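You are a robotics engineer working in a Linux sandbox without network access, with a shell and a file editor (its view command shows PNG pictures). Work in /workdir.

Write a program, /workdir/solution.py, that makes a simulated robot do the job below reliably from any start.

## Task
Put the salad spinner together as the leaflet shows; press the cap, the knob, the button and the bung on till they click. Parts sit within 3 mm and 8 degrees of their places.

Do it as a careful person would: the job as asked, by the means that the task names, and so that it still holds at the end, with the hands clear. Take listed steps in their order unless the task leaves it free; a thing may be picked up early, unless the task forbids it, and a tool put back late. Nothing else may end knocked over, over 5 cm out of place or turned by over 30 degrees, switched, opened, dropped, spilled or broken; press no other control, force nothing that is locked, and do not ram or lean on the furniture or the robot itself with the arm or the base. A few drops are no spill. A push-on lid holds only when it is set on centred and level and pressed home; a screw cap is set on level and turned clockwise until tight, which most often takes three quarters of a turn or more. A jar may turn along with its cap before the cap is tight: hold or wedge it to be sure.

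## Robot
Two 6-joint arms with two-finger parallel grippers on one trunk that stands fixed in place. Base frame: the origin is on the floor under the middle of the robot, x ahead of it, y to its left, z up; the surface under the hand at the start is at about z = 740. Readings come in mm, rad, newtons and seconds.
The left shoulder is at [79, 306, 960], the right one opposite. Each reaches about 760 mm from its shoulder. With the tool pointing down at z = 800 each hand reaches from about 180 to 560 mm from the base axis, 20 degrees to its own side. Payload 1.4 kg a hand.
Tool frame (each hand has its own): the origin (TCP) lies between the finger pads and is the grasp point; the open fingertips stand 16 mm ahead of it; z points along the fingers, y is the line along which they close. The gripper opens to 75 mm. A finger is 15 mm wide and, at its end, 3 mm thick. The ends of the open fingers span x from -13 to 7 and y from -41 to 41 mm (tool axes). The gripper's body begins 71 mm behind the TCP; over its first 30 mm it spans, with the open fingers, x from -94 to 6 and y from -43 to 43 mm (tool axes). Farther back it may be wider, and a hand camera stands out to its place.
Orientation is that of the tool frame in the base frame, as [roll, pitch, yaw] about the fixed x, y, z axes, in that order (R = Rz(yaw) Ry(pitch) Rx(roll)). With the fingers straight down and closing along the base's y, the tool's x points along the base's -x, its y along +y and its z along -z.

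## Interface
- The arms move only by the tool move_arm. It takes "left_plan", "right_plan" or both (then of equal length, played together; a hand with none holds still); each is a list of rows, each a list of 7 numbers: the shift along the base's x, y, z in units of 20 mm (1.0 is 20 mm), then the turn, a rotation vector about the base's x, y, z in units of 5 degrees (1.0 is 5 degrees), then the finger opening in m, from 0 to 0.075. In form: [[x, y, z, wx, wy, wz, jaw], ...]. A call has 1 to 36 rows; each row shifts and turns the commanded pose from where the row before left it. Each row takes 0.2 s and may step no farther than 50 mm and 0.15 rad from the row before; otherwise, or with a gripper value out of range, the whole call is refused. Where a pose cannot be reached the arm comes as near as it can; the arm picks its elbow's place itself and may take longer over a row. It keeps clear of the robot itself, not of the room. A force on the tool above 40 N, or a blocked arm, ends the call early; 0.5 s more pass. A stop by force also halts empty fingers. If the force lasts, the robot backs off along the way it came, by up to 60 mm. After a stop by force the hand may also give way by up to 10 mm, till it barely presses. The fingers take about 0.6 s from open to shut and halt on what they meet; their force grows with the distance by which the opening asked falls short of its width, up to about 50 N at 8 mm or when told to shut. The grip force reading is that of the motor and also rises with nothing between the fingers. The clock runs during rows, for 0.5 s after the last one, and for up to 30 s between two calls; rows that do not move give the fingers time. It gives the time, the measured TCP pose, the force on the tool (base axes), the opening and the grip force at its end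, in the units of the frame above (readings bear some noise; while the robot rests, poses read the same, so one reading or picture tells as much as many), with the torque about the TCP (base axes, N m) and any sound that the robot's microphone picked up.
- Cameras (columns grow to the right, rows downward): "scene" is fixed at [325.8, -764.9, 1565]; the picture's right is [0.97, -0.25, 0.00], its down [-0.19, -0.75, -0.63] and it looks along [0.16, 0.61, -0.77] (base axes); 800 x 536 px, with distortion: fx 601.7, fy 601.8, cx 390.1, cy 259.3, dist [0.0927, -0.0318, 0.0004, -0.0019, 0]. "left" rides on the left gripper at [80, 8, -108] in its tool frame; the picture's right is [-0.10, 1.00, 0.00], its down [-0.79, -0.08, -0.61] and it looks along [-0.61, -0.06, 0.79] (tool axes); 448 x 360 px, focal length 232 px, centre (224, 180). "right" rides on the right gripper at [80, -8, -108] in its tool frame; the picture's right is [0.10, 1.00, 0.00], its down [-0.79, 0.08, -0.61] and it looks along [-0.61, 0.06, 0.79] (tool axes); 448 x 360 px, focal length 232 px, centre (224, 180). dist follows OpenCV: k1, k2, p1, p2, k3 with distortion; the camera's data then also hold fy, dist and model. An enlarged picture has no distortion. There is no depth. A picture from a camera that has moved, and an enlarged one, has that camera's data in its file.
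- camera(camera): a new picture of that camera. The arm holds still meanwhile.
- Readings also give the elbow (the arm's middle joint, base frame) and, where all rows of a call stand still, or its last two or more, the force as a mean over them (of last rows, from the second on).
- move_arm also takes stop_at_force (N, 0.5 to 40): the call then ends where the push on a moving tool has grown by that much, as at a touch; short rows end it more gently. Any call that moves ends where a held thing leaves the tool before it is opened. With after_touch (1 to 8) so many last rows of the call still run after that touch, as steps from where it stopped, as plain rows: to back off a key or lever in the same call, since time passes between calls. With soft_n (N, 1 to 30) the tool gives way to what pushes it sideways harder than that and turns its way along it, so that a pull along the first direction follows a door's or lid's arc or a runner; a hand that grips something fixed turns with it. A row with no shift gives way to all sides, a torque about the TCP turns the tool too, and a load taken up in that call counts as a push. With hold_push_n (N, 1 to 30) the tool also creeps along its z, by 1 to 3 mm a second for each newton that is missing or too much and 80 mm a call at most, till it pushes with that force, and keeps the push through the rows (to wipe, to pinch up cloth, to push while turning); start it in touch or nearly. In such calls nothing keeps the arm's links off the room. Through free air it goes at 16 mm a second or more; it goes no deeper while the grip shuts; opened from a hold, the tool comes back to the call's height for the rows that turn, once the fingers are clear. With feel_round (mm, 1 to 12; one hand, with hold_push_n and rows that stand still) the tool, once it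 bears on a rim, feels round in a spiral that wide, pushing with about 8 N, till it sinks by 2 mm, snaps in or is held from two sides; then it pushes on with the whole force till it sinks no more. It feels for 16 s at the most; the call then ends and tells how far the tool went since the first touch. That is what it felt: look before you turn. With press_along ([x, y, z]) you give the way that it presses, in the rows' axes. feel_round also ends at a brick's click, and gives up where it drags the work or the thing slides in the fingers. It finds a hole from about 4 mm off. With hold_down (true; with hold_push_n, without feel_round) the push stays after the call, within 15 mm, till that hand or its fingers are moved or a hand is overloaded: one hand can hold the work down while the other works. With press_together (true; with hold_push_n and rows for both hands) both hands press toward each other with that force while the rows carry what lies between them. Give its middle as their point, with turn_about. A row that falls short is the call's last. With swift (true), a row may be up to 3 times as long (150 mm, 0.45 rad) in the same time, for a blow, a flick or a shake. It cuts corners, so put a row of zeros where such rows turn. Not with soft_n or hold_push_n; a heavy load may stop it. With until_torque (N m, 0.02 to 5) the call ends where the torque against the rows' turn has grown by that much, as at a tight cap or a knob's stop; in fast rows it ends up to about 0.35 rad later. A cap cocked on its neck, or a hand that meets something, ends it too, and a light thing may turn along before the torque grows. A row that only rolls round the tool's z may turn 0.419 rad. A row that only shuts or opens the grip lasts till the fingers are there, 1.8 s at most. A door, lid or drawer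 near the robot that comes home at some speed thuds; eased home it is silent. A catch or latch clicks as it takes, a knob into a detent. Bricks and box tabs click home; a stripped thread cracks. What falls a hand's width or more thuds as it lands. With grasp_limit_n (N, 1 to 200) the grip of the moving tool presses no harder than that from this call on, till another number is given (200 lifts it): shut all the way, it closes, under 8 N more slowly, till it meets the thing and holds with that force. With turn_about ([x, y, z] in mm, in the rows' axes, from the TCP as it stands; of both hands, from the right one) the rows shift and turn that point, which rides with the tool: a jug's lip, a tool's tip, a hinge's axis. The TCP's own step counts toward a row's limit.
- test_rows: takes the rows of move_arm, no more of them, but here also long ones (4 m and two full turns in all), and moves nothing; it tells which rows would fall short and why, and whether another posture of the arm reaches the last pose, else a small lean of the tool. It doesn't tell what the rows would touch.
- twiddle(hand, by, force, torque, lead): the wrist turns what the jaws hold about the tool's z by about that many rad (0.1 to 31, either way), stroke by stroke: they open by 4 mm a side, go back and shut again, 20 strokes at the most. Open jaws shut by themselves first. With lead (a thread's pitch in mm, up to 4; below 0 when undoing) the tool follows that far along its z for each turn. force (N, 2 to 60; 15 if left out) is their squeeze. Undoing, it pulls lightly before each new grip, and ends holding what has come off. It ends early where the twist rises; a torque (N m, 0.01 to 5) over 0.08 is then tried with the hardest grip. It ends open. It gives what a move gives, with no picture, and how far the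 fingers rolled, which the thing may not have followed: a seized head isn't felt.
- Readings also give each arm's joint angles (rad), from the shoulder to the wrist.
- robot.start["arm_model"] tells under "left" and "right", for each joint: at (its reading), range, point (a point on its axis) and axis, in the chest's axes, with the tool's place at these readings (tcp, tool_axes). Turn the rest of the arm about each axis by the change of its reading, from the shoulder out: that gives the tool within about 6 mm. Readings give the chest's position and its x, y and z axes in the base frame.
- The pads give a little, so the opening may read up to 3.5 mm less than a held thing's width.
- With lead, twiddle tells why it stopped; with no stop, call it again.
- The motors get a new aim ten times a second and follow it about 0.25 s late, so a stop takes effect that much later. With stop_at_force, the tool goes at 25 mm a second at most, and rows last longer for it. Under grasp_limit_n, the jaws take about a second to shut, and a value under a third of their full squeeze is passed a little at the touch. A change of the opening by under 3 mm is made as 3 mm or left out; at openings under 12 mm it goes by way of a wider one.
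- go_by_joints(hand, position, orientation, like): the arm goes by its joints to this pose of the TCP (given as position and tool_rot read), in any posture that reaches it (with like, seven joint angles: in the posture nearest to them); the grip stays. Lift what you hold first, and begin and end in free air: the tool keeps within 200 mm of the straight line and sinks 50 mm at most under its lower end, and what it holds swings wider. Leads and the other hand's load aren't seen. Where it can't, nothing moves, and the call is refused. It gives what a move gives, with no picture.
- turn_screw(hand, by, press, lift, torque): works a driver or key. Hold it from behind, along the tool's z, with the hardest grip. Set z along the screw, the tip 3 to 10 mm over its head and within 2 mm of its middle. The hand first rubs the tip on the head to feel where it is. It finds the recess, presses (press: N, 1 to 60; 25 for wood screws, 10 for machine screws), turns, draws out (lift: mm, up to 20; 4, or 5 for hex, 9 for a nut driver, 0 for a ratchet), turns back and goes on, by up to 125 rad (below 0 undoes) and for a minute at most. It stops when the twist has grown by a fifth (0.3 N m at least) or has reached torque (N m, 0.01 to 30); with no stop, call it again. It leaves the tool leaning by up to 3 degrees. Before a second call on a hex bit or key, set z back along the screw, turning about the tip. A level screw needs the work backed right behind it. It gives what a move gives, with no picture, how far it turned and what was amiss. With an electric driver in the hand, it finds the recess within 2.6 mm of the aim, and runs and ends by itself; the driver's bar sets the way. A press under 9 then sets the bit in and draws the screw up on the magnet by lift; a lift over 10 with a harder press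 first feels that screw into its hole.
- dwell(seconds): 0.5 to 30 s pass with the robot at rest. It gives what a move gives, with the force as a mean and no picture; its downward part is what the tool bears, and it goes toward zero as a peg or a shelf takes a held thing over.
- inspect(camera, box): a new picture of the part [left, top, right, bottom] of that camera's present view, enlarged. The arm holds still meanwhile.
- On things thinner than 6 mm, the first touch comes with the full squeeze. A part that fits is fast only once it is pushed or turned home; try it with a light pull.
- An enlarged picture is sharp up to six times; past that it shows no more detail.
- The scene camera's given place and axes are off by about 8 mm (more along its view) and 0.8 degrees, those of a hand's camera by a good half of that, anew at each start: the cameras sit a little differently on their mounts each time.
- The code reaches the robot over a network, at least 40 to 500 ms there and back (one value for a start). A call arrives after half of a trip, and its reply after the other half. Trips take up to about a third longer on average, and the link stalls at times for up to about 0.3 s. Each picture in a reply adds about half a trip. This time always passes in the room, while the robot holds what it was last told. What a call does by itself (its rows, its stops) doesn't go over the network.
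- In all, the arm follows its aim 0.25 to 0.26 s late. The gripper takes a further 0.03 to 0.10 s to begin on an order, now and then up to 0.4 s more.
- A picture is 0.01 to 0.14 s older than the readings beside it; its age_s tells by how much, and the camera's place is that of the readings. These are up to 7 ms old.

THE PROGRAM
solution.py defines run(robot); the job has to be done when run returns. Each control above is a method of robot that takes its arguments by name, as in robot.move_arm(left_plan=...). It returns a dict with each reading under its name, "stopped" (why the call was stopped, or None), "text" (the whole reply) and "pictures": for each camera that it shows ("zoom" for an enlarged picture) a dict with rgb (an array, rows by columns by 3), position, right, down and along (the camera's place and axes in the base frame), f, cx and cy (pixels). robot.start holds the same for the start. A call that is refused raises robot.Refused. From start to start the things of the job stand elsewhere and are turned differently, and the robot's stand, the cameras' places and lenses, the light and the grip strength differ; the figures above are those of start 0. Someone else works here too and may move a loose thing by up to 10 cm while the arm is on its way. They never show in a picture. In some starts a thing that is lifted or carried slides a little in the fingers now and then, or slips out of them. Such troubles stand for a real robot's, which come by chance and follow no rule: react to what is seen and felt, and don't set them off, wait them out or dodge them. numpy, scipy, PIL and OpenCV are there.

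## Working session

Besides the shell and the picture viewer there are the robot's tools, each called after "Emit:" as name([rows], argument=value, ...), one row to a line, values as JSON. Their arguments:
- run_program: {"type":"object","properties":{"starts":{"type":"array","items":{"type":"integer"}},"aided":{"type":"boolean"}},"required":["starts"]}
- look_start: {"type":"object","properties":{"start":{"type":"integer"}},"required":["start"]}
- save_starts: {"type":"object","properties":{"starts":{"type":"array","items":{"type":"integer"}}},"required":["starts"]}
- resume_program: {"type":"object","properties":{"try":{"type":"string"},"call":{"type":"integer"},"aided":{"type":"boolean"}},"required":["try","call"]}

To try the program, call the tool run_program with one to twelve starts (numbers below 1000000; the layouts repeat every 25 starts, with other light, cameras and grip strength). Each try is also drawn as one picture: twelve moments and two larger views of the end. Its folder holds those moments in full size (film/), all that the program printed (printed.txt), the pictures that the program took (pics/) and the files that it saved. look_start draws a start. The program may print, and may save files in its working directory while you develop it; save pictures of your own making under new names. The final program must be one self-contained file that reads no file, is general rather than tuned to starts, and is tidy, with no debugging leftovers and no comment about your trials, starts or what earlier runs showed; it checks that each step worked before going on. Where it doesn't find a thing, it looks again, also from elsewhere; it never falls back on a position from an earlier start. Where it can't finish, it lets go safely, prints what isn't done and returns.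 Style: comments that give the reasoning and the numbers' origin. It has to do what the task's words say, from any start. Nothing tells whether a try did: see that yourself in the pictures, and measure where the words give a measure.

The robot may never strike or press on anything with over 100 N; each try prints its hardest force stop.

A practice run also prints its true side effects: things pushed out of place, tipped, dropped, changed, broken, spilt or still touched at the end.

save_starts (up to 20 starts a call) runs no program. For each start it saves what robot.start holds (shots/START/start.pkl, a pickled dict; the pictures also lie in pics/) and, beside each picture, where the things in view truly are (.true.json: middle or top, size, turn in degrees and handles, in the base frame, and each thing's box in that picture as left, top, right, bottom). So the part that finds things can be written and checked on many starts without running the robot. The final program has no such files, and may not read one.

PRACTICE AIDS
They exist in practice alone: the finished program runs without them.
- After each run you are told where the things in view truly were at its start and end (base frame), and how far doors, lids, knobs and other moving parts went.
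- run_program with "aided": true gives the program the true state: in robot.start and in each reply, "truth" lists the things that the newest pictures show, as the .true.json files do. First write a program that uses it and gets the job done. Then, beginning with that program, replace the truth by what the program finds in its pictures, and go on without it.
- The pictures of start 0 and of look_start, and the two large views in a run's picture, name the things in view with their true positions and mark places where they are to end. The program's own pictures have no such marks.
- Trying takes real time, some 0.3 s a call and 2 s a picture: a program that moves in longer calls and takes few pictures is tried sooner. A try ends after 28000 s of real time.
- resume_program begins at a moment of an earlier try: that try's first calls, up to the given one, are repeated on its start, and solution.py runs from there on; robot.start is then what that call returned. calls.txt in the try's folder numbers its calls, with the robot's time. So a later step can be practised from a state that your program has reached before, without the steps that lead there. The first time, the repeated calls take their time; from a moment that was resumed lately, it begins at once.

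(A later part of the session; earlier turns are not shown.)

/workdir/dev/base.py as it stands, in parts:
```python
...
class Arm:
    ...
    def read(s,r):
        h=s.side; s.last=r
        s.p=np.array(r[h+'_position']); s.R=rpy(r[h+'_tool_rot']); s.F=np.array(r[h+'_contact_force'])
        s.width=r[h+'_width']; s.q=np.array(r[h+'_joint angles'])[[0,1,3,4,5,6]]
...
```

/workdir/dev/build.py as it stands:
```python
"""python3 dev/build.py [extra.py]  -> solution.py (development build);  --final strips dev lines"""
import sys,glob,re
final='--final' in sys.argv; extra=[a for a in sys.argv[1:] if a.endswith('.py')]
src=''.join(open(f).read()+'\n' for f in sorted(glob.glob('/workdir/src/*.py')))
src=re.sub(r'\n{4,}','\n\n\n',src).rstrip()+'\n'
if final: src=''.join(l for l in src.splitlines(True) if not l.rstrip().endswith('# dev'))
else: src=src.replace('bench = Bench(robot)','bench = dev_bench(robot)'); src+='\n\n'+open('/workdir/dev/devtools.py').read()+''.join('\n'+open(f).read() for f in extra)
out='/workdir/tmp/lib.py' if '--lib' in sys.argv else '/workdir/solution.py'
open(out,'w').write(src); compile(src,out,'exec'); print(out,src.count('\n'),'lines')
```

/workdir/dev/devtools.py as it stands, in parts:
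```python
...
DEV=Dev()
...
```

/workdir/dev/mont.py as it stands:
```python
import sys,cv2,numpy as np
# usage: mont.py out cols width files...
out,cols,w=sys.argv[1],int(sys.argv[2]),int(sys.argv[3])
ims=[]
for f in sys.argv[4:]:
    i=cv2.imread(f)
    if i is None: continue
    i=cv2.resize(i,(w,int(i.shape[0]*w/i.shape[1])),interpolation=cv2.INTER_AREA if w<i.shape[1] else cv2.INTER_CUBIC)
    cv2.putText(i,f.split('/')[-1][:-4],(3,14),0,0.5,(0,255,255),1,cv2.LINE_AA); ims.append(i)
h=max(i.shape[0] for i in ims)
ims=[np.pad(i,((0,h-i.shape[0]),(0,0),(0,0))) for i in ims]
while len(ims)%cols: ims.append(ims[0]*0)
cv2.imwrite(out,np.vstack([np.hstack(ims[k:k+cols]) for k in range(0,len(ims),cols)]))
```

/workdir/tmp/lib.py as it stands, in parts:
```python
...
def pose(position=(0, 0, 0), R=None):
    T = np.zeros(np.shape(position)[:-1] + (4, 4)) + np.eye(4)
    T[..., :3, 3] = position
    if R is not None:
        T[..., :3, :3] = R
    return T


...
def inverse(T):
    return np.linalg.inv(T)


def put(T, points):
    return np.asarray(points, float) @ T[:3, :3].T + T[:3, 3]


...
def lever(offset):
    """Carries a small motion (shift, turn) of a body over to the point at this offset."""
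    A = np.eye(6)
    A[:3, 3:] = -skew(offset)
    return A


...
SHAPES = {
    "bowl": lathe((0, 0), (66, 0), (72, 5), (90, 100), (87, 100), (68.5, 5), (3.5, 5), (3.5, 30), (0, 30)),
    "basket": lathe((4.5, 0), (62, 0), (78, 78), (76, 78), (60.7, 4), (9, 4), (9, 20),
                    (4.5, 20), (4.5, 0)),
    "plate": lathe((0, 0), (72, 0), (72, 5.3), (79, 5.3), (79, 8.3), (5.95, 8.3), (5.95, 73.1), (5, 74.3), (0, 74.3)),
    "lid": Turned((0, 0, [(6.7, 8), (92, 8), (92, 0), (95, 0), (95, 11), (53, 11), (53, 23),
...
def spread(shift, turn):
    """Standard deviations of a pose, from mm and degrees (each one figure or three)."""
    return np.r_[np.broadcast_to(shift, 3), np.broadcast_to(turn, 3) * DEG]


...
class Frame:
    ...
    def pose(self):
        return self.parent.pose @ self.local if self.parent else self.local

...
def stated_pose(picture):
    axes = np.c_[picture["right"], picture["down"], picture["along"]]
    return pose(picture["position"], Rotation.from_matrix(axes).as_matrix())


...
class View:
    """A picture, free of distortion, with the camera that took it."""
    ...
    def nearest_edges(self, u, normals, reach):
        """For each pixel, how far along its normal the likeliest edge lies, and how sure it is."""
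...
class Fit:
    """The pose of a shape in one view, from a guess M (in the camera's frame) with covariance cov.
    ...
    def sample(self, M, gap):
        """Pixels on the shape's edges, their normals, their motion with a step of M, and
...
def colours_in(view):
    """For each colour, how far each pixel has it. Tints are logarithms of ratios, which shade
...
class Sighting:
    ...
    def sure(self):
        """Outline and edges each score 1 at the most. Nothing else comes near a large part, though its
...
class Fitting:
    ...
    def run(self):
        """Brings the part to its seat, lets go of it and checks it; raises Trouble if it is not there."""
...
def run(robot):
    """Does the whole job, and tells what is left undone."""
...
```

Emit:
run_program(starts=[175,176,177,178,179,180], aided=false)

```text
start 175: the program ran to its end; ended at 1494 s after 1027 calls; force stops 0; side effects: none; picture: runs/040_start175/film.png
truly, at the start (base frame, mm): spinner bowl middle [508.0, -60.0, 790.0], turned -90.0 degrees; spinner basket middle [654.0, 301.0, 787.0], turned -57.0 degrees; drive plate middle [430.0, 156.0, 785.0], turned -90.0 degrees; spinner lid middle [570.0, -383.0, 761.0], turned -90.0 degrees; small gear middle [629.0, -192.0, 757.0], turned -168.0 degrees; planet gear middle [625.0, -234.0, 757.0], turned 8.0 degrees; planet gear middle [341.0, -239.0, 757.0], turned 1.0 degrees; planet gear middle [402.0, -217.0, 757.0], turned 171.0 degrees; crank wheel middle [391.0, -454.0, 768.0], turned -98.0 degrees; spacer collar middle [448.0, -305.0, 752.0], turned 109.0 degrees; brake plunger middle [667.0, -26.0, 751.0], turned -83.0 degrees; centre cap middle [378.0, -298.0, 755.0], turned -90.0 degrees; crank knob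 middle [656.0, 55.0, 754.0], turned -27.0 degrees; brake button middle [370.0, 343.0, 759.0], turned -66.0 degrees; bung middle [414.0, 280.0, 759.0], turned -179.0 degrees; gear board middle [508.0, -338.0, 744.0], turned -90.0 degrees
truly, at the end (base frame, mm): spinner bowl middle [410.0, -56.0, 790.0], turned -80.0 degrees; spinner lid middle [410.0, -56.0, 846.0], turned -91.0 degrees; crank wheel middle [410.0, -57.0, 864.0], turned -145.0 degrees; spacer collar middle [410.0, -56.0, 885.0], turned 152.0 degrees; centre cap middle [410.0, -56.0, 898.0], turned -41.0 degrees; crank knob middle [382.0, -76.0, 894.0], turned -160.0 degrees; brake button middle [411.0, 17.0, 861.0], turned -137.0 degrees; bung middle [409.0, -129.0, 858.0], turned 140.0 degrees; checked napkin middle [437.0, -621.0, 765.0], its own corners [[418.0, -681.0, 741.0], [520.0, -610.0, 742.0], [496.0, -681.0, 787.0], [344.0, -635.0, 741.0]], 17% lying open
Fitting the plate: the plate is not where it was.
Fitting the lid: the lid or its place is not to be seen.
The salad spinner is put together.

start 176: the program ran to its end; ended at 1168 s after 893 calls; force stops 0; side effects: none; picture: runs/040_start176/film.png
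truly, at the start (base frame, mm): spinner bowl middle [508.0, 40.0, 790.0], turned -90.0 degrees; spinner basket middle [586.0, 380.0, 787.0], turned -90.0 degrees; drive plate middle [430.0, 256.0, 785.0], turned -90.0 degrees; spinner lid middle [570.0, -283.0, 761.0], turned -90.0 degrees; small gear middle [617.0, -115.0, 757.0], turned 20.0 degrees; planet gear middle [573.0, -128.0, 757.0], turned -90.0 degrees; planet gear middle [498.0, -118.0, 757.0], turned -8.0 degrees; planet gear middle [428.0, -91.0, 757.0], turned 43.0 degrees; crank wheel middle [386.0, -325.0, 768.0], turned 119.0 degrees; spacer collar middle [433.0, -208.0, 752.0], turned -90.0 degrees; brake plunger middle [623.0, 69.0, 751.0], turned 112.0 degrees; centre cap middle [373.0, -142.0, 755.0], turned -52.0 degrees; crank knob middle [638.0, 160.0, 754.0], turned -140.0 degrees; brake button middle [453.0, 428.0, 759.0], turned -90.0 degrees; bung middle [367.0, 460.0, 759.0], turned -176.0 degrees; basket board middle [508.0, 318.0, 744.0], turned -90.0 degrees
truly, at the end (base frame, mm): spinner bowl middle [415.0, 45.0, 790.0], turned -91.0 degrees; spinner lid middle [416.0, 46.0, 846.0], turned -88.0 degrees; crank wheel middle [417.0, 46.0, 864.0], turned -135.0 degrees; spacer collar middle [417.0, 46.0, 885.0], turned -62.0 degrees; centre cap middle [416.0, 46.0, 898.0], turned -41.0 degrees; crank knob middle [393.0, 22.0, 894.0], turned -148.0 degrees; brake button middle [414.0, 119.0, 861.0], turned -177.0 degrees; bung middle [418.0, -27.0, 858.0], turned 133.0 degrees; checked napkin middle [437.0, -521.0, 765.0], its own corners [[418.0, -581.0, 741.0], [520.0, -510.0, 742.0], [496.0, -581.0, 787.0], [344.0, -535.0, 741.0]], 17% lying open
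The salad spinner is put together.

start 177: the program ran to its end; ended at 1094 s after 888 calls; force stops 0; side effects: none; picture: runs/040_start177/film.png
truly, at the start (base frame, mm): spinner bowl middle [408.0, -10.0, 790.0], turned -90.0 degrees; spinner basket middle [561.0, 340.0, 787.0], turned -28.0 degrees; drive plate middle [313.0, 209.0, 785.0], turned -93.0 degrees; spinner lid middle [470.0, -333.0, 761.0], turned -90.0 degrees; small gear middle [556.0, -153.0, 757.0], turned 175.0 degrees; planet gear middle [473.0, -178.0, 757.0], turned -90.0 degrees; planet gear middle [397.0, -182.0, 757.0], turned -167.0 degrees; planet gear middle [255.0, -156.0, 757.0], turned -93.0 degrees; crank wheel middle [287.0, -393.0, 768.0], turned -69.0 degrees; spacer collar middle [328.0, -244.0, 752.0], turned -99.0 degrees; brake plunger middle [484.0, 135.0, 759.0], turned -175.0 degrees; centre cap middle [283.0, -224.0, 755.0], turned 143.0 degrees; crank knob middle [530.0, 51.0, 751.0], turned 105.0 degrees; brake button middle [292.0, 431.0, 757.0], turned -109.0 degrees; bung middle [253.0, 359.0, 759.0], turned -158.0 degrees; gear board middle [408.0, -288.0, 744.0], turned -90.0 degrees
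truly, at the end (base frame, mm): spinner bowl middle [408.0, -10.0, 790.0], turned -90.0 degrees; spinner lid middle [409.0, -11.0, 846.0], turned -84.0 degrees; crank wheel middle [408.0, -10.0, 864.0], turned -137.0 degrees; spacer collar middle [408.0, -10.0, 885.0], turned -96.0 degrees; centre cap middle [409.0, -10.0, 898.0], turned -177.0 degrees; crank knob middle [383.0, -34.0, 894.0], turned -167.0 degrees; brake button middle [402.0, 62.0, 861.0], turned 104.0 degrees; bung middle [416.0, -83.0, 858.0], turned 49.0 degrees; checked napkin middle [337.0, -571.0, 765.0], its own corners [[318.0, -631.0, 741.0], [420.0, -560.0, 742.0], [396.0, -631.0, 787.0], [244.0, -585.0, 741.0]], 17% lying open
The salad spinner is put together.

start 178: the program ran to its end; ended at 1227 s after 1097 calls; force stops 0; side effects: none; picture: runs/040_start178/film.png
truly, at the start (base frame, mm): spinner bowl middle [543.0, 30.0, 790.0], turned -2.0 degrees; spinner basket middle [615.0, 368.0, 787.0], turned -172.0 degrees; drive plate middle [384.0, 246.0, 785.0], turned 82.0 degrees; spinner lid middle [570.0, -283.0, 761.0], turned -90.0 degrees; small gear middle [666.0, -164.0, 757.0], turned 4.0 degrees; planet gear middle [573.0, -128.0, 757.0], turned -90.0 degrees; planet gear middle [352.0, -79.0, 754.0], turned 104.0 degrees; planet gear middle [448.0, -102.0, 757.0], turned 66.0 degrees; crank wheel middle [386.0, -373.0, 768.0], turned 175.0 degrees; spacer collar middle [523.0, -144.0, 752.0], turned 2.0 degrees; brake plunger middle [682.0, 92.0, 751.0], turned 23.0 degrees; centre cap middle [378.0, -198.0, 755.0], turned -90.0 degrees; brake button middle [474.0, 458.0, 759.0], turned -58.0 degrees; bung middle [421.0, 481.0,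 752.0], turned -47.0 degrees; gear board middle [508.0, -238.0, 744.0], turned -90.0 degrees; basket board middle [508.0, 318.0, 744.0], turned -90.0 degrees
truly, at the end (base frame, mm): spinner bowl middle [542.0, 30.0, 790.0], turned -2.0 degrees; spinner lid middle [543.0, 29.0, 846.0], turned -92.0 degrees; crank wheel middle [544.0, 29.0, 864.0], turned -145.0 degrees; spacer collar middle [543.0, 29.0, 885.0], turned 3.0 degrees; centre cap middle [544.0, 29.0, 898.0], turned -50.0 degrees; crank knob middle [516.0, 10.0, 894.0], turned -149.0 degrees; brake button middle [546.0, 102.0, 861.0], turned -141.0 degrees; bung middle [541.0, -44.0, 858.0], turned -177.0 degrees; checked napkin middle [437.0, -521.0, 765.0], its own corners [[418.0, -581.0, 741.0], [520.0, -509.0, 742.0], [496.0, -581.0, 787.0], [345.0, -535.0, 741.0]], 17% lying open
Fitting the planet: the planet slipped out of the fingers.
Fitting the knob: the hand has met something on its way to the knob.
Fitting the bung: the bung is not where it was.
Fitting the bung: the bung is not where it was.
Fitting the bung: the bung is not where it was.
Fitting the bung: the bung is not where it was.
Fitting the bung: the bung is not where it was.
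Fitting the bung: the bung is not between the fingers.
The salad spinner is put together.

start 179: the program ran to its end; ended at 1043 s after 867 calls; force stops 0; side effects: none; picture: runs/040_start179/film.png
truly, at the start (base frame, mm): spinner bowl middle [489.0, -69.0, 790.0], turned 95.0 degrees; spinner basket middle [486.0, 280.0, 787.0], turned -90.0 degrees; drive plate middle [330.0, 156.0, 785.0], turned -90.0 degrees; spinner lid middle [465.0, -360.0, 761.0], turned -90.0 degrees; small gear middle [524.0, -194.0, 757.0], turned -1.0 degrees; planet gear middle [559.0, -233.0, 757.0], turned 90.0 degrees; planet gear middle [274.0, -212.0, 757.0], turned 160.0 degrees; planet gear middle [405.0, -204.0, 757.0], turned 39.0 degrees; crank wheel middle [267.0, -412.0, 768.0], turned -78.0 degrees; spacer collar middle [325.0, -312.0, 752.0], turned -120.0 degrees; brake plunger middle [480.0, 79.0, 759.0], turned -92.0 degrees; centre cap middle [284.0, -295.0, 755.0], turned -90.0 degrees; crank knob middle [529.0, 27.0, 751.0], turned 92.0 degrees; brake button middle [352.0, 355.0, 759.0], turned -28.0 degrees; bung middle [255.0, 317.0, 759.0], turned 145.0 degrees; gear board middle [414.0, -335.0, 744.0], turned -90.0 degrees
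truly, at the end (base frame, mm): spinner bowl middle [400.0, -54.0, 790.0], turned 92.0 degrees; spinner lid middle [398.0, -54.0, 846.0], turned -90.0 degrees; crank wheel middle [398.0, -53.0, 864.0], turned -141.0 degrees; spacer collar middle [398.0, -53.0, 885.0], turned -41.0 degrees; centre cap middle [399.0, -53.0, 898.0], turned -51.0 degrees; crank knob middle [372.0, -75.0, 894.0], turned -155.0 degrees; brake button middle [399.0, 19.0, 861.0], turned -107.0 degrees; bung middle [398.0, -127.0, 857.0], turned 63.0 degrees; checked napkin middle [337.0, -621.0, 765.0], its own corners [[318.0, -681.0, 741.0], [420.0, -610.0, 742.0], [396.0, -681.0, 787.0], [244.0, -635.0, 741.0]], 17% lying open
The salad spinner is put together.

start 180: the program ran to its end; ended at 1223 s after 1027 calls; force stops 0; side effects: none; picture: runs/040_start180/film.png
truly, at the start (base frame, mm): spinner bowl middle [508.0, 40.0, 790.0], turned -90.0 degrees; spinner basket middle [586.0, 380.0, 787.0], turned -90.0 degrees; drive plate middle [430.0, 256.0, 785.0], turned -90.0 degrees; spinner lid middle [570.0, -283.0, 761.0], turned -90.0 degrees; small gear middle [590.0, -105.0, 757.0], turned 144.0 degrees; planet gear middle [576.0, -156.0, 757.0], turned 9.0 degrees; planet gear middle [473.0, -107.0, 757.0], turned 131.0 degrees; planet gear middle [359.0, -138.0, 757.0], turned -57.0 degrees; crank wheel middle [405.0, -365.0, 768.0], turned -84.0 degrees; spacer collar middle [433.0, -208.0, 752.0], turned -90.0 degrees; brake plunger middle [582.0, 196.0, 759.0], turned 34.0 degrees; centre cap middle [378.0, -198.0, 755.0], turned -90.0 degrees; crank knob middle [641.0, 70.0, 751.0], turned 35.0 degrees; brake button middle [371.0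, 479.0, 756.0], turned 126.0 degrees; bung middle [454.0, 429.0, 759.0], turned -147.0 degrees; gear board middle [508.0, -238.0, 744.0], turned -90.0 degrees
truly, at the end (base frame, mm): spinner bowl middle [406.0, 31.0, 790.0], turned -98.0 degrees; spinner lid middle [406.0, 31.0, 846.0], turned -90.0 degrees; crank wheel middle [407.0, 31.0, 864.0], turned -148.0 degrees; spacer collar middle [406.0, 32.0, 885.0], turned -46.0 degrees; centre cap middle [406.0, 32.0, 898.0], turned -64.0 degrees; crank knob middle [378.0, 13.0, 894.0], turned 154.0 degrees; brake button middle [406.0, 104.0, 861.0], turned 16.0 degrees; bung middle [407.0, -42.0, 858.0], turned 154.0 degrees; checked napkin middle [437.0, -521.0, 765.0], its own corners [[418.0, -581.0, 741.0], [520.0, -509.0, 742.0], [496.0, -581.0, 787.0], [345.0, -535.0, 741.0]], 17% lying open
Fitting the plate: the plate is not where it was.
Fitting the lid: the lid does not go down to its place.
The salad spinner is put together.
```

View /workdir/runs/040_start178/film.png

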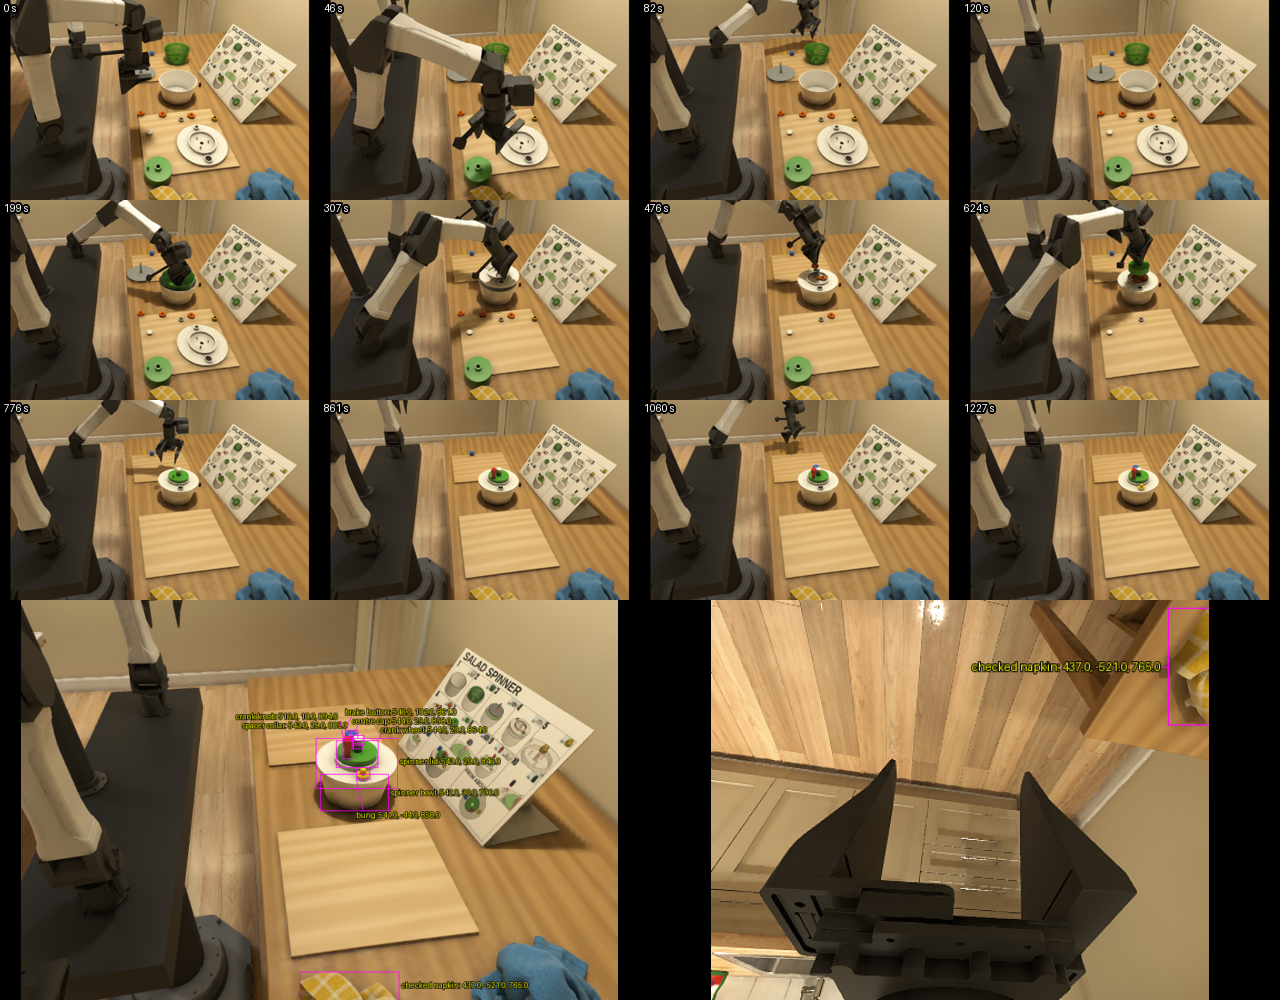

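```bash
cd /workdir; cp solution.py tmp/final_040.py; cp -r src tmp/src_040; ls runs/040_start178; ls runs/040_start178/pics | wc -l; ls runs/040_start178/pics | tail -5; sed -n '905,1040p' runs/040_start178/calls.txt | cut -c1-110 | awk '{printf "%s | ", $0} NR%2==0 {print ""}' | cut -c1-200 | head -40
```

```text
calls.txt
film
film.png
pics
printed.txt
solution.py
970
996_zoom.png
997_left.json
997_left.png
998_zoom.json
998_zoom.png
905 1006.0 s inspect | 906 1007.8 s move_arm | 
907 1008.8 s move_arm | 908 1013.9 s move_arm | 
909 1014.0 s inspect | 910 1014.1 s inspect | 
911 1014.2 s inspect | 912 1015.8 s move_arm | 
913 1016.9 s move_arm | 914 1017.0 s inspect | 
915 1017.1 s inspect | 916 1017.2 s inspect | 
917 1019.0 s test_rows | 918 1025.4 s move_arm | 
919 1025.9 s test_rows | 920 1030.7 s move_arm | 
921 1030.7 s camera | 922 1030.8 s inspect | 
923 1030.9 s inspect | 924 1031.5 s camera | 
925 1031.6 s inspect | 926 1033.0 s test_rows | 
927 1034.4 s move_arm | 928 1034.5 s camera | 
929 1034.6 s inspect | 930 1036.1 s test_rows | 
931 1039.4 s move_arm | 932 1039.5 s camera | 
933 1039.6 s inspect | 934 1040.9 s inspect | 
935 1043.5 s inspect | 936 1043.6 s inspect | 
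937 1044.9 s test_rows | 938 1049.1 s move_arm | 
939 1049.1 s camera | 940 1049.2 s inspect | 
941 1049.3 s inspect | 942 1049.8 s camera | 
943 1049.9 s inspect | 944 1051.3 s test_rows | 
945 1053.2 s move_arm | 946 1053.3 s camera | 
947 1053.4 s inspect | 948 1054.8 s test_rows | 
949 1058.2 s move_arm | 950 1058.2 s camera | 
951 1058.3 s inspect | 952 1059.7 s inspect | 
953 1062.3 s inspect | 954 1062.3 s inspect | 
955 1063.7 s test_rows | 956 1068.5 s move_arm | 
957 1068.6 s camera | 958 1068.7 s inspect | 
959 1068.8 s inspect | 960 1069.3 s camera | 
961 1069.5 s inspect | 962 1071.3 s test_rows | 
963 1073.9 s move_arm | 964 1073.9 s camera | 
965 1074.0 s inspect | 966 1075.3 s test_rows | 
967 1078.7 s move_arm | 968 1078.7 s camera | 
969 1078.8 s inspect | 970 1080.1 s inspect | 
971 1083.2 s inspect | 972 1083.2 s inspect | 
973 1084.4 s test_rows | 974 1087.0 s move_arm | 
975 1087.1 s camera | 976 1087.3 s inspect | 
977 1087.4 s inspect | 978 1087.9 s camera | 
979 1088.0 s inspect | 980 1089.6 s test_rows | 
981 1092.1 s move_arm | 982 1092.2 s camera | 
983 1092.5 s inspect | 984 1093.8 s test_rows | 
```

```bash
cd /workdir/runs/040_start178/pics; ls | grep png | sort -n | awk -F_ '$1>=920 && $1<=1030' | tr '\n' ' '; python3 /workdir/dev/mont.py /workdir/tmp/m.png 5 320 $(ls | grep png | sort -n | awk -F_ '$1>=920 && $1<=960' | head -25)
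```

```text
920_zoom.png 921_zoom.png 924_zoom.png 925_zoom.png 929_right.png 930_zoom.png 931_zoom.png 932_zoom.png 934_zoom.png 935_zoom.png 936_zoom.png 951_zoom.png 952_zoom.png 953_zoom.png 957_zoom.png 958_zoom.png 960_zoom.png 964_zoom.png 965_zoom.png 966_zoom.png 969_zoom.png 970_zoom.png 971_zoom.png 976_left.png 977_zoom.png 978_zoom.png 979_left.png 980_zoom.png 983_left.png 984_zoom.png 987_left.png 988_zoom.png 989_zoom.png 990_zoom.png 991_zoom.png 994_left.png 995_zoom.png 996_zoom.png 997_left.png 998_zoom.png 1001_left.png 1002_zoom.png 1005_left.png 1006_zoom.png 1007_zoom.png 1009_zoom.png 1010_zoom.png 1013_left.png 1014_zoom.png 1015_zoom.png 1016_left.png 1017_zoom.png 1020_left.png 1021_zoom.png 1024_left.png 1025_zoom.png 1026_zoom.png 1027_zoom.png 1028_zoom.png 
```

View /workdir/tmp/m.png

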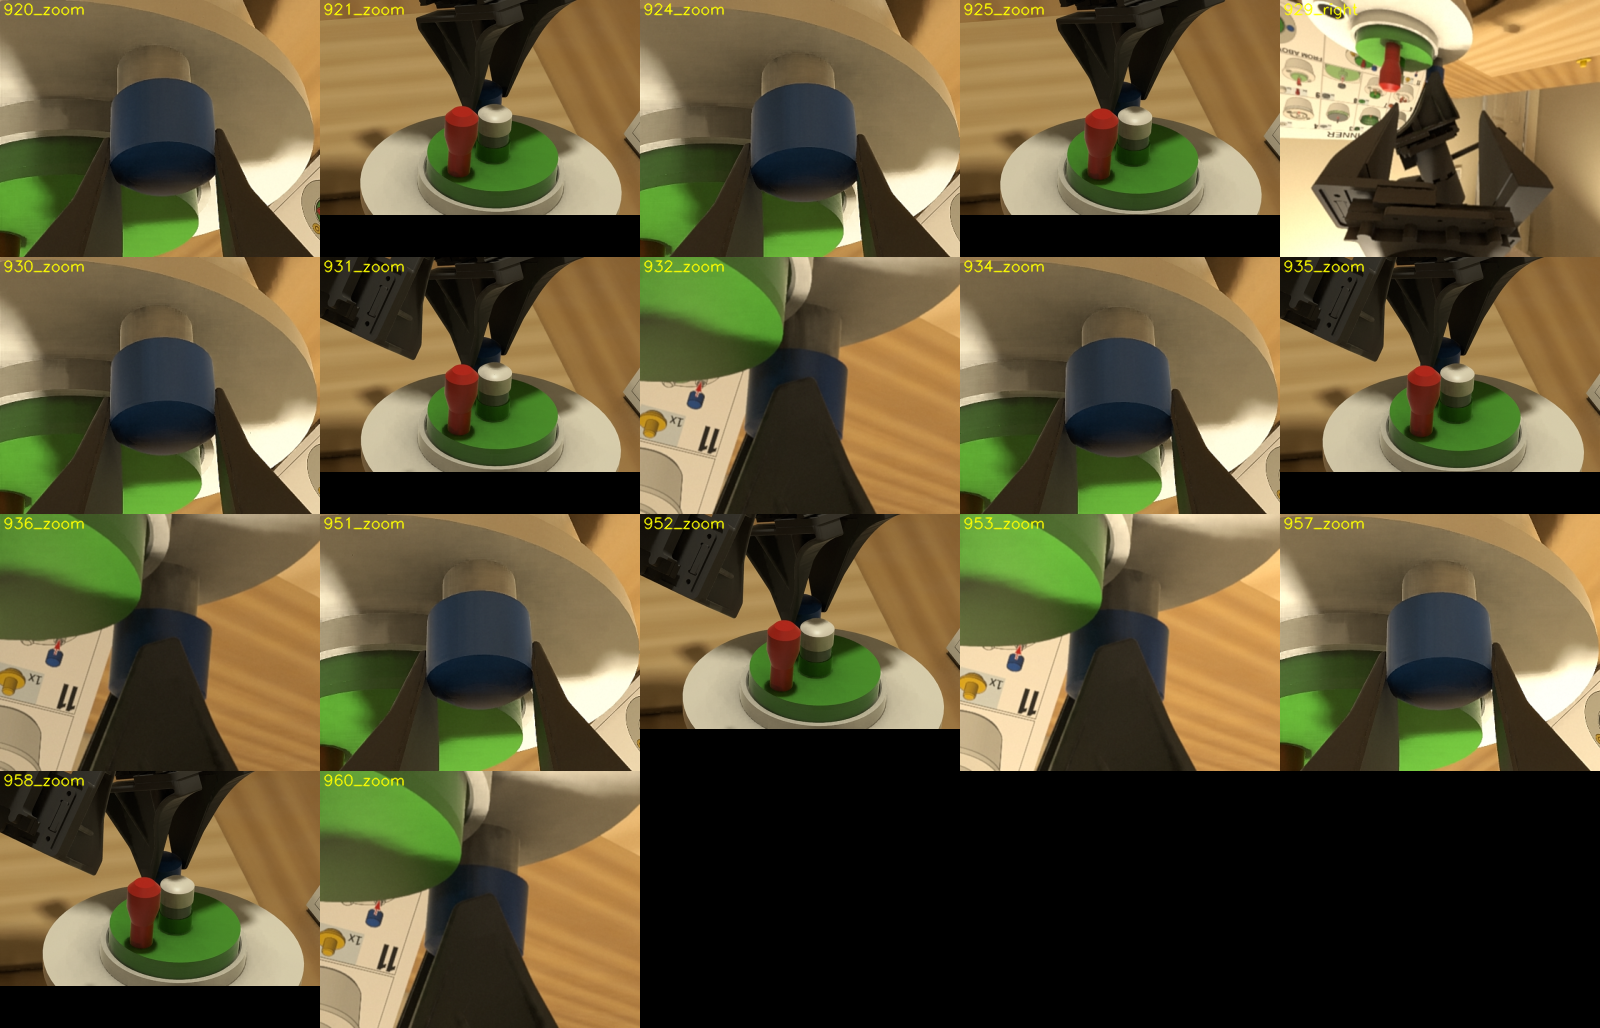

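```bash
cd /workdir/runs/040_start178/pics; python3 /workdir/dev/mont.py /workdir/tmp/m.png 6 265 $(ls | grep png | sort -n | awk -F_ '$1>=976 && $1<=1052' | head -36)
```

```text
(no output)
```

View /workdir/tmp/m.png

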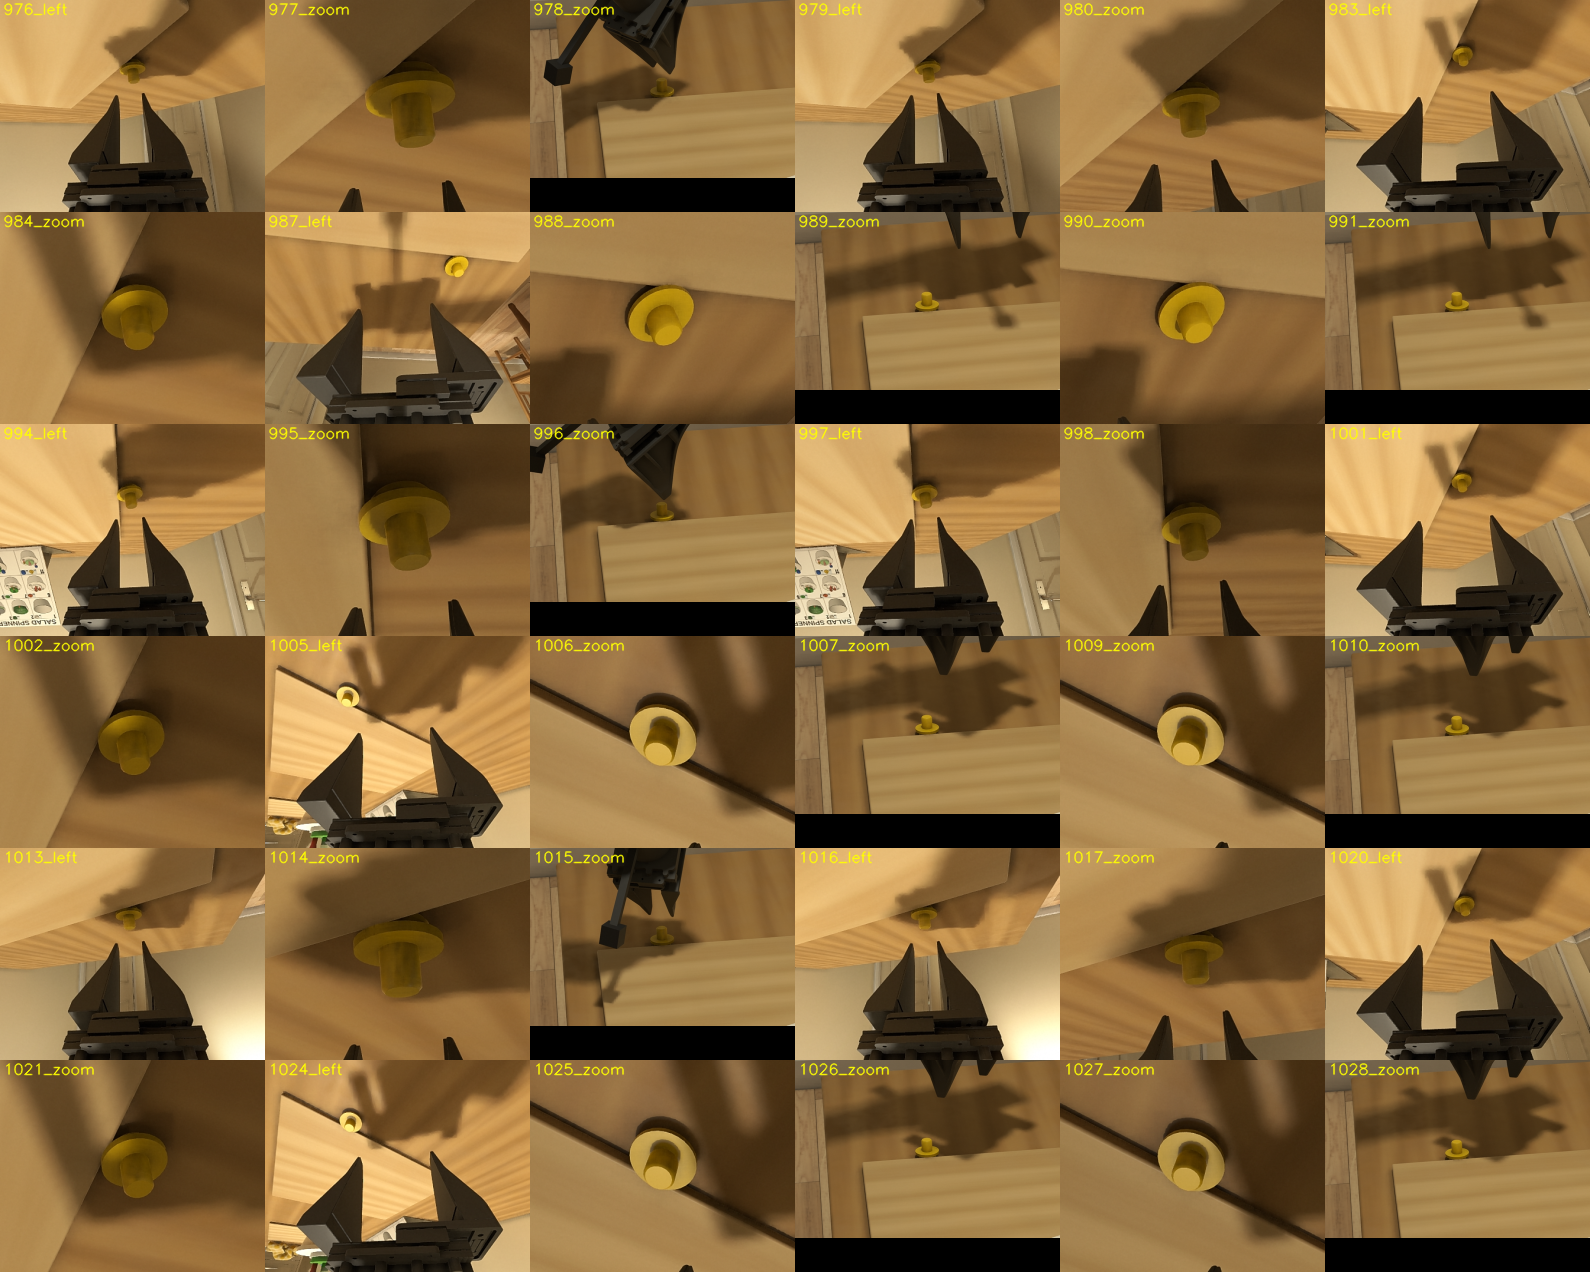

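```bash
cd /workdir; grep -v "# dev$" src/40_fitting.py
```

```text
# ======================================================================================
# Laying a shape's edges on those of a picture
# ======================================================================================

FAINT = 0.02  # an edge of this contrast (in log brightness) is as likely grain as not
# In logarithms an edge is as strong in the shade as in the light; DARK is added first, to keep
# the grain of the darks down. TONES turns red, green and blue into brightness and two hues.
DARK, TONES = 25, np.float32([[1 / 3, 1.5, 0], [1 / 3, -1.5, 1], [1 / 3, 0, -1]])


class View:
    """A picture, free of distortion, with the camera that took it."""

    def __init__(self, camera, picture):
        self.camera, self.rgb, self.f = camera, picture["rgb"], picture["f"]
        self.centre = np.array([picture["cx"], picture["cy"]]) - 0.5  # pixel middles are whole
        self.extent = np.array(self.rgb.shape[1::-1])
        if "dist" in picture:
            K = np.array([[self.f, 0, self.centre[0]], [0, self.f, self.centre[1]], [0, 0, 1]])
            lens = K * [[1, 1, 1], [1, picture["fy"] / self.f, 1], [1, 1, 1]]
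            self.rgb = cv2.undistort(self.rgb, lens, np.array(picture["dist"], float), None, K)

    def pixels(self, points):
        return points[..., :2] / points[..., 2:] * self.f + self.centre

    def shows(self, points, border=3):
        u = self.pixels(points)
        return (points[..., 2] > 20) & np.all((u > border) & (u < self.extent - 1 - border), axis=-1)

    @functools.lru_cache(10)
    def blurred(self, sigma):
        return cv2.GaussianBlur(self.rgb.astype(np.float32) + DARK, (0, 0), sigma)

    def contrast(self):
        image = np.log(self.blurred(1.5)) @ TONES
        slope = np.hypot(*(norm(cv2.Sobel(image, -1, i, 1 - i)) / 8 for i in (0, 1)))
        return slope / (slope + FAINT)

    def nearest_edges(self, u, normals, reach):
        """For each pixel, how far along its normal the likeliest edge lies, and how sure it is."""
        sigma = max(0.7, reach / 5)
        steps = np.arange(-1.5 * sigma - reach, reach + 1.6 * sigma, 0.7 * sigma)
        steps -= steps.mean()
        along = normals[:, ::-1] * [1, -1] * 1.5 * sigma
        at = np.float32((u + along * [[[-1]], [[0]], [[1]]]).reshape(-1, 1, 2)
                        + np.tile(normals, (3, 1))[:, None] * steps[:, None])
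        cut = cv2.remap(self.blurred(round(sigma, 1)), at[..., 0], at[..., 1], cv2.INTER_CUBIC,
                        borderMode=cv2.BORDER_REPLICATE).reshape(3, len(u), -1, 3).mean(0)
        rise = (cut[:, 2:] - cut[:, :-2]) / 1.4
        # The edge's place comes from plain differences: logarithms would shift it into the darker side.
        slope, strength = norm(rise / cut.mean(1, keepdims=True) @ TONES), norm(rise / cut[:, 1:-1] @ TONES)[:, 1:-1]
        before, here, after = slope[:, :-2], slope[:, 1:-1], slope[:, 2:]
        sure = strength ** 2 / (strength ** 2 + FAINT ** 2) * ((here >= before) & (here > after))
        best = (np.sqrt(strength) * sure * np.exp(-0.5 * (steps[2:-2] / (0.6 * reach)) ** 2)).argmax(1)
        before, here, after, sure = (a[np.arange(len(u)), best] for a in (before, here, after, sure))
        between = (before - after) / np.minimum(before - 2 * here + after, -1e-9)
        return steps[2:-2][best] + 0.35 * sigma * np.clip(between, -1, 1), sure

    @functools.lru_cache(2)
    def grain(self, sigma):
        """Which way the edges run at this blur: the cosine and sine of twice their normal's angle,
        fading where they are faint. The two maps are smaller than the picture by the scale given last."""
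        scale = max(1.0, sigma / 1.3)
        image = cv2.resize(self.blurred(round(sigma, 1)), None, fx=1 / scale, fy=1 / scale)
        image = np.log(image) @ TONES
        gx, gy = (cv2.Sobel(image, -1, i, 1 - i, scale=sigma / scale / 8) for i in (1, 0))
        xx, xy, yy = (gx * gx).sum(2), (gx * gy).sum(2), (gy * gy).sum(2)
        return (xx - yy) / (xx + yy + FAINT ** 2), 2 * xy / (xx + yy + FAINT ** 2), scale

    def agreement(self, u, normals, sigma):
        """How well each row of pixels lies on edges with these normals, from -1 to 1."""
        *maps, scale = self.grain(sigma)
        at = np.float32((u + 0.5) / scale - 0.5)
        straight, slanted = (cv2.remap(image, at[..., 0], at[..., 1], cv2.INTER_LINEAR) for image in maps)
        a, b = normals.T
        return (straight * (a * a - b * b) + slanted * 2 * a * b).mean(-1)

    def best_shifts(self, u, normals, cov, sigma, count):
        """The shifts that lay most of these pixels on edges that run their way."""
        *maps, scale = self.grain(sigma)
        r = int(min(3.5 * np.sqrt(np.diag(cov).max()) / scale + 2, 60))
        straight, slanted = (np.pad(image, r + 1) for image in maps)
        score = np.zeros((2 * r + 1, 2 * r + 1), np.float32)
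        for (x, y), (a, b) in zip(np.round((u + 0.5) / scale + 0.5).astype(int), normals):
            window = np.s_[y:y + 2 * r + 1, x:x + 2 * r + 1]
            score += (a * a - b * b) * straight[window] + 2 * a * b * slanted[window]
        shifts = np.moveaxis(np.mgrid[-r:r + 1, -r:r + 1][::-1], 0, -1) * scale
        score = score / len(u) - 0.012 * (shifts @ inverse(cov + np.eye(2) * scale ** 2) * shifts).sum(-1)
        peaks = (score == cv2.dilate(score, np.ones((3, 3)))) & (score > score.max() - 0.15)
        return shifts[peaks][np.argsort(-score[peaks])[:count]]


def nothing_hidden(points):
    return np.zeros(len(points), bool)


class Fit:
    """The pose of a shape in one view, from a guess M (in the camera's frame) with covariance cov.

    hidden(points) tells which points other things cover. `match` is the share of the
    shape's edges that were found, `count` how many were looked for; `info` and `pull` are
    the measurement of the step from M."""

    def __init__(self, view, shape, M, cov, hidden, starts=3, thorough=False):
        self.view, self.shape, self.guess, self.hidden = view, shape, M, hidden
        self.depth = max(norm(put(M, shape.middle)), 50)
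        self.px = view.f / self.depth  # pixels to the mm
        self.fine = max(2.0, 0.5 * self.px)  # the shapes are good to some tenths of a mm
        self.cov = cov + np.diag(spread(0.1, 0.05) ** 2)
        self.match, self.merit, self.count, self.surprise, self.pose = 0.0, -np.inf, 0, 0.0, M
        u, normals, motion, _ = self.sample(M, 5)
        if len(u) < 8:
            return
        # Of the doubt, a mere shift is searched for, and the rest sets how far to feel.
        shift = motion.mean(0)
        shift_cov = shift @ self.cov @ shift.T
        gain = self.cov @ shift.T @ inverse(shift_cov)
        across = np.einsum("ni,nij->nj", normals, motion)
        rest = np.sqrt(np.mean((across @ (self.cov - gain @ shift @ self.cov) * across).sum(1)))
        reach = np.clip(2.5 * rest, 1.5 * self.fine, 24)
        shifts = [np.zeros(2)]
        if np.sqrt(np.trace(shift_cov)) > 0.6 * self.fine:
            u, normals, _, _ = self.sample(M, max(4, reach))
            if len(u) >= 8:
                shifts = view.best_shifts(u, normals, shift_cov, max(1, reach / 4), starts)
        for start in shifts:
            self.refine(gain @ start, reach)
        if thorough and self.match < 0.75:
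            for step in self.swarm(np.sqrt(np.mean((across @ self.cov * across).sum(1)))):
                self.refine(step, min(reach, 2.5 * self.fine))

    @property
    def good(self):
        # A shape laid on mere wood grain and shadows finds a third of its edges at the most.
        return self.match > 0.5 and self.count >= 14 and self.surprise < 25

    @property
    def length(self):
        """How many mm of edges were looked for."""
        return self.count * max(4, self.fine) / self.px

    def swarm(self, width):
        """A few steps that lay the shape on edges, bred from many drawn at random from the doubt,
        which spreads the edges by `width` pixels. This finds what a turn or a change of distance
        has put out of the reach of refine()."""
        M, random = self.guess, np.random.default_rng(0)
        points, normals = self.visible(M, 4)[0], self.sample(M, 4)[1]
        points, normals = points[::len(points) // 120 + 1] - M[:3, 3], normals[::len(points) // 120 + 1]
        root, trials = np.linalg.cholesky(self.cov), np.zeros((1, 6))
        for scatter in 1.3, 0.4, 0.2, 0.1, 0.05:
            trials = np.repeat(trials, 1600 // len(trials), 0) + scatter * random.normal(size=(1600, 6))
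            steps = trials @ root.T
            moved = points @ Rotation.from_rotvec(steps[:, 3:]).as_matrix().mT + (M[:3, 3] + steps[:, :3])[:, None]
            u = self.view.pixels(moved)
            score = self.view.agreement(u, normals, np.clip(0.3 * scatter * width, 1, 6)) - 0.004 * norm(trials) ** 2
            best = []  # the likeliest, but no two alike
            for i in np.argsort(-score)[:300]:
                apart = np.abs(((u[best] - u[i]) * normals).sum(-1)).mean(-1)
                if len(best) < 40 and np.all(apart > max(0.25 * scatter * width, 0.7 * self.fine)):
                    best.append(i)
            trials = trials[np.resize(best, 40)]
        return steps[best[:4]]

    def visible(self, M, gap):
        """The shape's edges as the view shows them at M, in the camera's frame."""
        points, tangents, outward = self.shape.edges(inverse(M)[:3, 3], gap / self.px)
        points = put(M, points)
        keep = self.view.shows(points)
        if keep.any():
            keep[keep] = ~self.hidden(points[keep])
        return points[keep], tangents[keep] @ M[:3, :3].T, outward[keep] @ M[:3, :3].T

    def sample(self, M, gap):
        """Pixels on the shape's edges, their normals, their motion with a step of M, and
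        whether the normal points out of (1) or into (-1) an outline."""
        points, tangents, outward = self.visible(M, gap)
        slide = np.concatenate([np.tile(np.eye(2), (len(points), 1, 1)),
                                -points[:, :2, None] / points[:, 2:, None]], 2) * self.view.f / points[:, 2:, None]
        normals = unit(np.einsum("nij,nj->ni", slide, tangents))[:, ::-1] * [1, -1]
        motion = np.concatenate([slide, np.cross((points - M[:3, 3])[:, None], slide)], 2)
        return self.view.pixels(points), normals, motion, np.sign(np.einsum("ni,nij,nj->n", normals, slide, outward))

    def refine(self, step, reach):
        # A seventh unknown takes up the blur and glare that swell an outline, by half a pixel or so.
        x, prior = np.r_[step, 0], np.diag(np.full(7, 1 / 0.55 ** 2))
        prior[:6, :6] = inverse(self.cov)
        rounds = int(np.ceil(np.log(reach / self.fine) / np.log(1.5))) + 1
        for reach in [*np.geomspace(reach, self.fine, rounds), self.fine]:
            u, normals, motion, outward = self.sample(nudged(self.guess, x[:6]), max(4, reach))
            if len(u) < 8:
                return
            J = np.c_[np.einsum("ni,nij->nj", normals, motion), outward]
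            found, sure = self.view.nearest_edges(u, normals, reach)
            value = found + J[:, :6] @ x[:6]
            # Neighbouring points share their errors, so they count as 40 at the most.
            worth = sure * min(0.5, 40 / len(u)) / (reach / 5) ** 2
            for _ in range(4):
                miss = (value - J @ x) / (reach / 3)
                weight = worth / (1 + miss ** 2) ** 2
                info, pull = J.T @ (J * weight[:, None]), J.T @ (weight * value)
                x = np.linalg.solve(info + prior, pull)
        match = np.mean(sure / (1 + miss ** 4))
        merit = match - 0.01 * x @ prior @ x
        if merit > self.merit:
            self.match, self.merit, self.count, self.pose = match, merit, len(u), nudged(self.guess, x[:6])
            swell = info[:6, 6] / (info[6, 6] + prior[6, 6])
            info, pull = info[:6, :6] - np.outer(swell, info[6, :6]), pull[:6] - swell * pull[6]
            # No picture is trusted beyond the shape's own errors and a fifth of a pixel.
            side, line = 0.07 + 0.2 / self.px, unit(put(self.guess, self.shape.middle))
            floor = np.diag(np.r_[[side] * 3, [2 * side / self.shape.size] * 3] ** 2)
            floor[:3, :3] += np.outer(line, line) * (0.5 * side * self.depth / self.shape.size) ** 2
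            soften = inverse(np.eye(6) + info @ floor)
            self.info, self.pull = soften @ info, soften @ pull
            step = np.linalg.solve(self.info + prior[:6, :6], self.pull)
            self.surprise = step @ prior[:6, :6] @ step
```

```bash
cd /workdir; python3 dev/build.py --lib; cat runs/040_start178/pics/977_zoom.json | head -c 600; echo; sed -n '/^class Camera/,/^class Arm/p;/^def stated_pose/,/^$/p' src/30_belief.py; cat > tmp/t_bung.py <<'EOF'
import json,sys
exec(open('/workdir/tmp/lib.py').read()); DEV.quiet=True
from PIL import Image
def load(n):
    j=json.load(open(f'/workdir/runs/040_start178/pics/{n}_zoom.json')); j['rgb']=np.array(Image.open(f'/workdir/runs/040_start178/pics/{n}_zoom.png').convert('RGB')); return j
out=[]
for n in (977,980,984,988,995,998,1002,1006,1014,1017,978,996,1015):
    p=load(n); v=View(None,p); C=stated_pose(p); sh=SHAPES['bung']
    T=pose((421,481,740)); M=inverse(C)@T
    # centre on the yellow blob
    y=colours_in(v)['yellow']; k=cv2.GaussianBlur(y,(0,0),12); at=np.array(cv2.minMaxLoc(k)[3],float)
    mid=put(M,sh.middle); ray=np.r_[(at-v.centre)/v.f,1]; M=pose(ray*mid[2]-mid)@M
    A=lever(-M[:3,:3]@sh.middle)
    f=Fit(v,sh,M,A@np.diag(spread((3,3,8),5)**2)@A.T,nothing_hidden,thorough=True)
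    u,nr,_,ow=f.sample(f.pose,4); found,sure=v.nearest_edges(u,nr,f.fine)
    print(n,f'px {f.px:.1f} match {f.match:.2f} n {f.count} s {f.surprise:.1f} sure outline {sure[ow!=0].mean():.2f} ({(ow!=0).sum()}) inner {sure[ow==0].mean():.2f} ({(ow==0).sum()}) yellow max {k.max():.2f}')
    im=v.rgb[...,::-1].copy()
    for a,s,d in zip(u,sure,found): cv2.circle(im,tuple(np.int32(a+.5)),1,(0,int(255*s),int(255*(1-s))),-1)
    cv2.imwrite(f'/workdir/tmp/b{n}.png',im); out.append(f'/workdir/tmp/b{n}.png')
import subprocess; subprocess.run(['python3','/workdir/dev/mont.py','/workdir/tmp/m.png','3','448',out[0],out[4],out[8]])
EOF
OMP_NUM_THREADS=1 timeout 300 python3 tmp/t_bung.py
```

```text
/workdir/tmp/lib.py 2820 lines
{"position": [307.3, 400.6, 825.6], "right": [-0.5619, 0.8249, 0.0629], "down": [0.1926, 0.0565, 0.9797], "along": [0.8046, 0.5625, -0.1907], "f": 812.6, "cx": 245.0, "cy": 384.5, "age_s": 0.048}
def stated_pose(picture):
    axes = np.c_[picture["right"], picture["down"], picture["along"]]
    return pose(picture["position"], Rotation.from_matrix(axes).as_matrix())

class Camera(Frame):
    def __init__(self, belief, name, picture, sigma, arm=None):
        self.mount = inverse(arm.read) @ stated_pose(picture) if arm else stated_pose(picture)
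        super().__init__(belief, self.mount, sigma, arm)
        self.name, self.f, self.centre = name, picture["f"], np.array([picture["cx"], picture["cy"]])
        self.extent = np.array(picture["rgb"].shape[1::-1])
        self.distortion = np.array(picture.get("dist", np.zeros(5)), float)


class Arm:
977 px 5.2 match 0.73 n 361 s 1.2 sure outline 0.91 (204) inner 0.84 (157) yellow max 1.00
980 px 3.4 match 0.72 n 232 s 1.2 sure outline 0.92 (130) inner 0.84 (102) yellow max 0.99
984 px 3.7 match 0.77 n 236 s 1.1 sure outline 0.97 (133) inner 0.84 (103) yellow max 1.00
988 px 3.3 match 0.78 n 197 s 3.3 sure outline 0.98 (103) inner 0.93 (94) yellow max 0.98
995 px 5.3 match 0.79 n 362 s 1.9 sure outline 0.97 (204) inner 0.88 (158) yellow max 1.00
998 px 3.4 match 0.79 n 237 s 1.5 sure outline 0.97 (135) inner 0.88 (102) yellow max 1.00
1002 px 3.7 match 0.76 n 238 s 1.1 sure outline 0.97 (134) inner 0.84 (104) yellow max 1.00
1006 px 3.4 match 0.84 n 207 s 1.2 sure outline 0.98 (110) inner 0.93 (97) yellow max 0.98
1014 px 5.2 match 0.68 n 364 s 1.2 sure outline 0.86 (206) inner 0.77 (158) yellow max 1.00
1017 px 3.4 match 0.68 n 237 s 1.2 sure outline 0.86 (133) inner 0.80 (104) yellow max 0.99
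978 px 2.4 match 0.64 n 174 s 1.5 sure outline 0.86 (95) inner 0.78 (79) yellow max 0.93
996 px 2.4 match 0.65 n 174 s 1.5 sure outline 0.82 (95) inner 0.74 (79) yellow max 0.93
1015 px 2.4 match 0.63 n 174 s 1.5 sure outline 0.82 (95) inner 0.77 (79) yellow max 0.93
```

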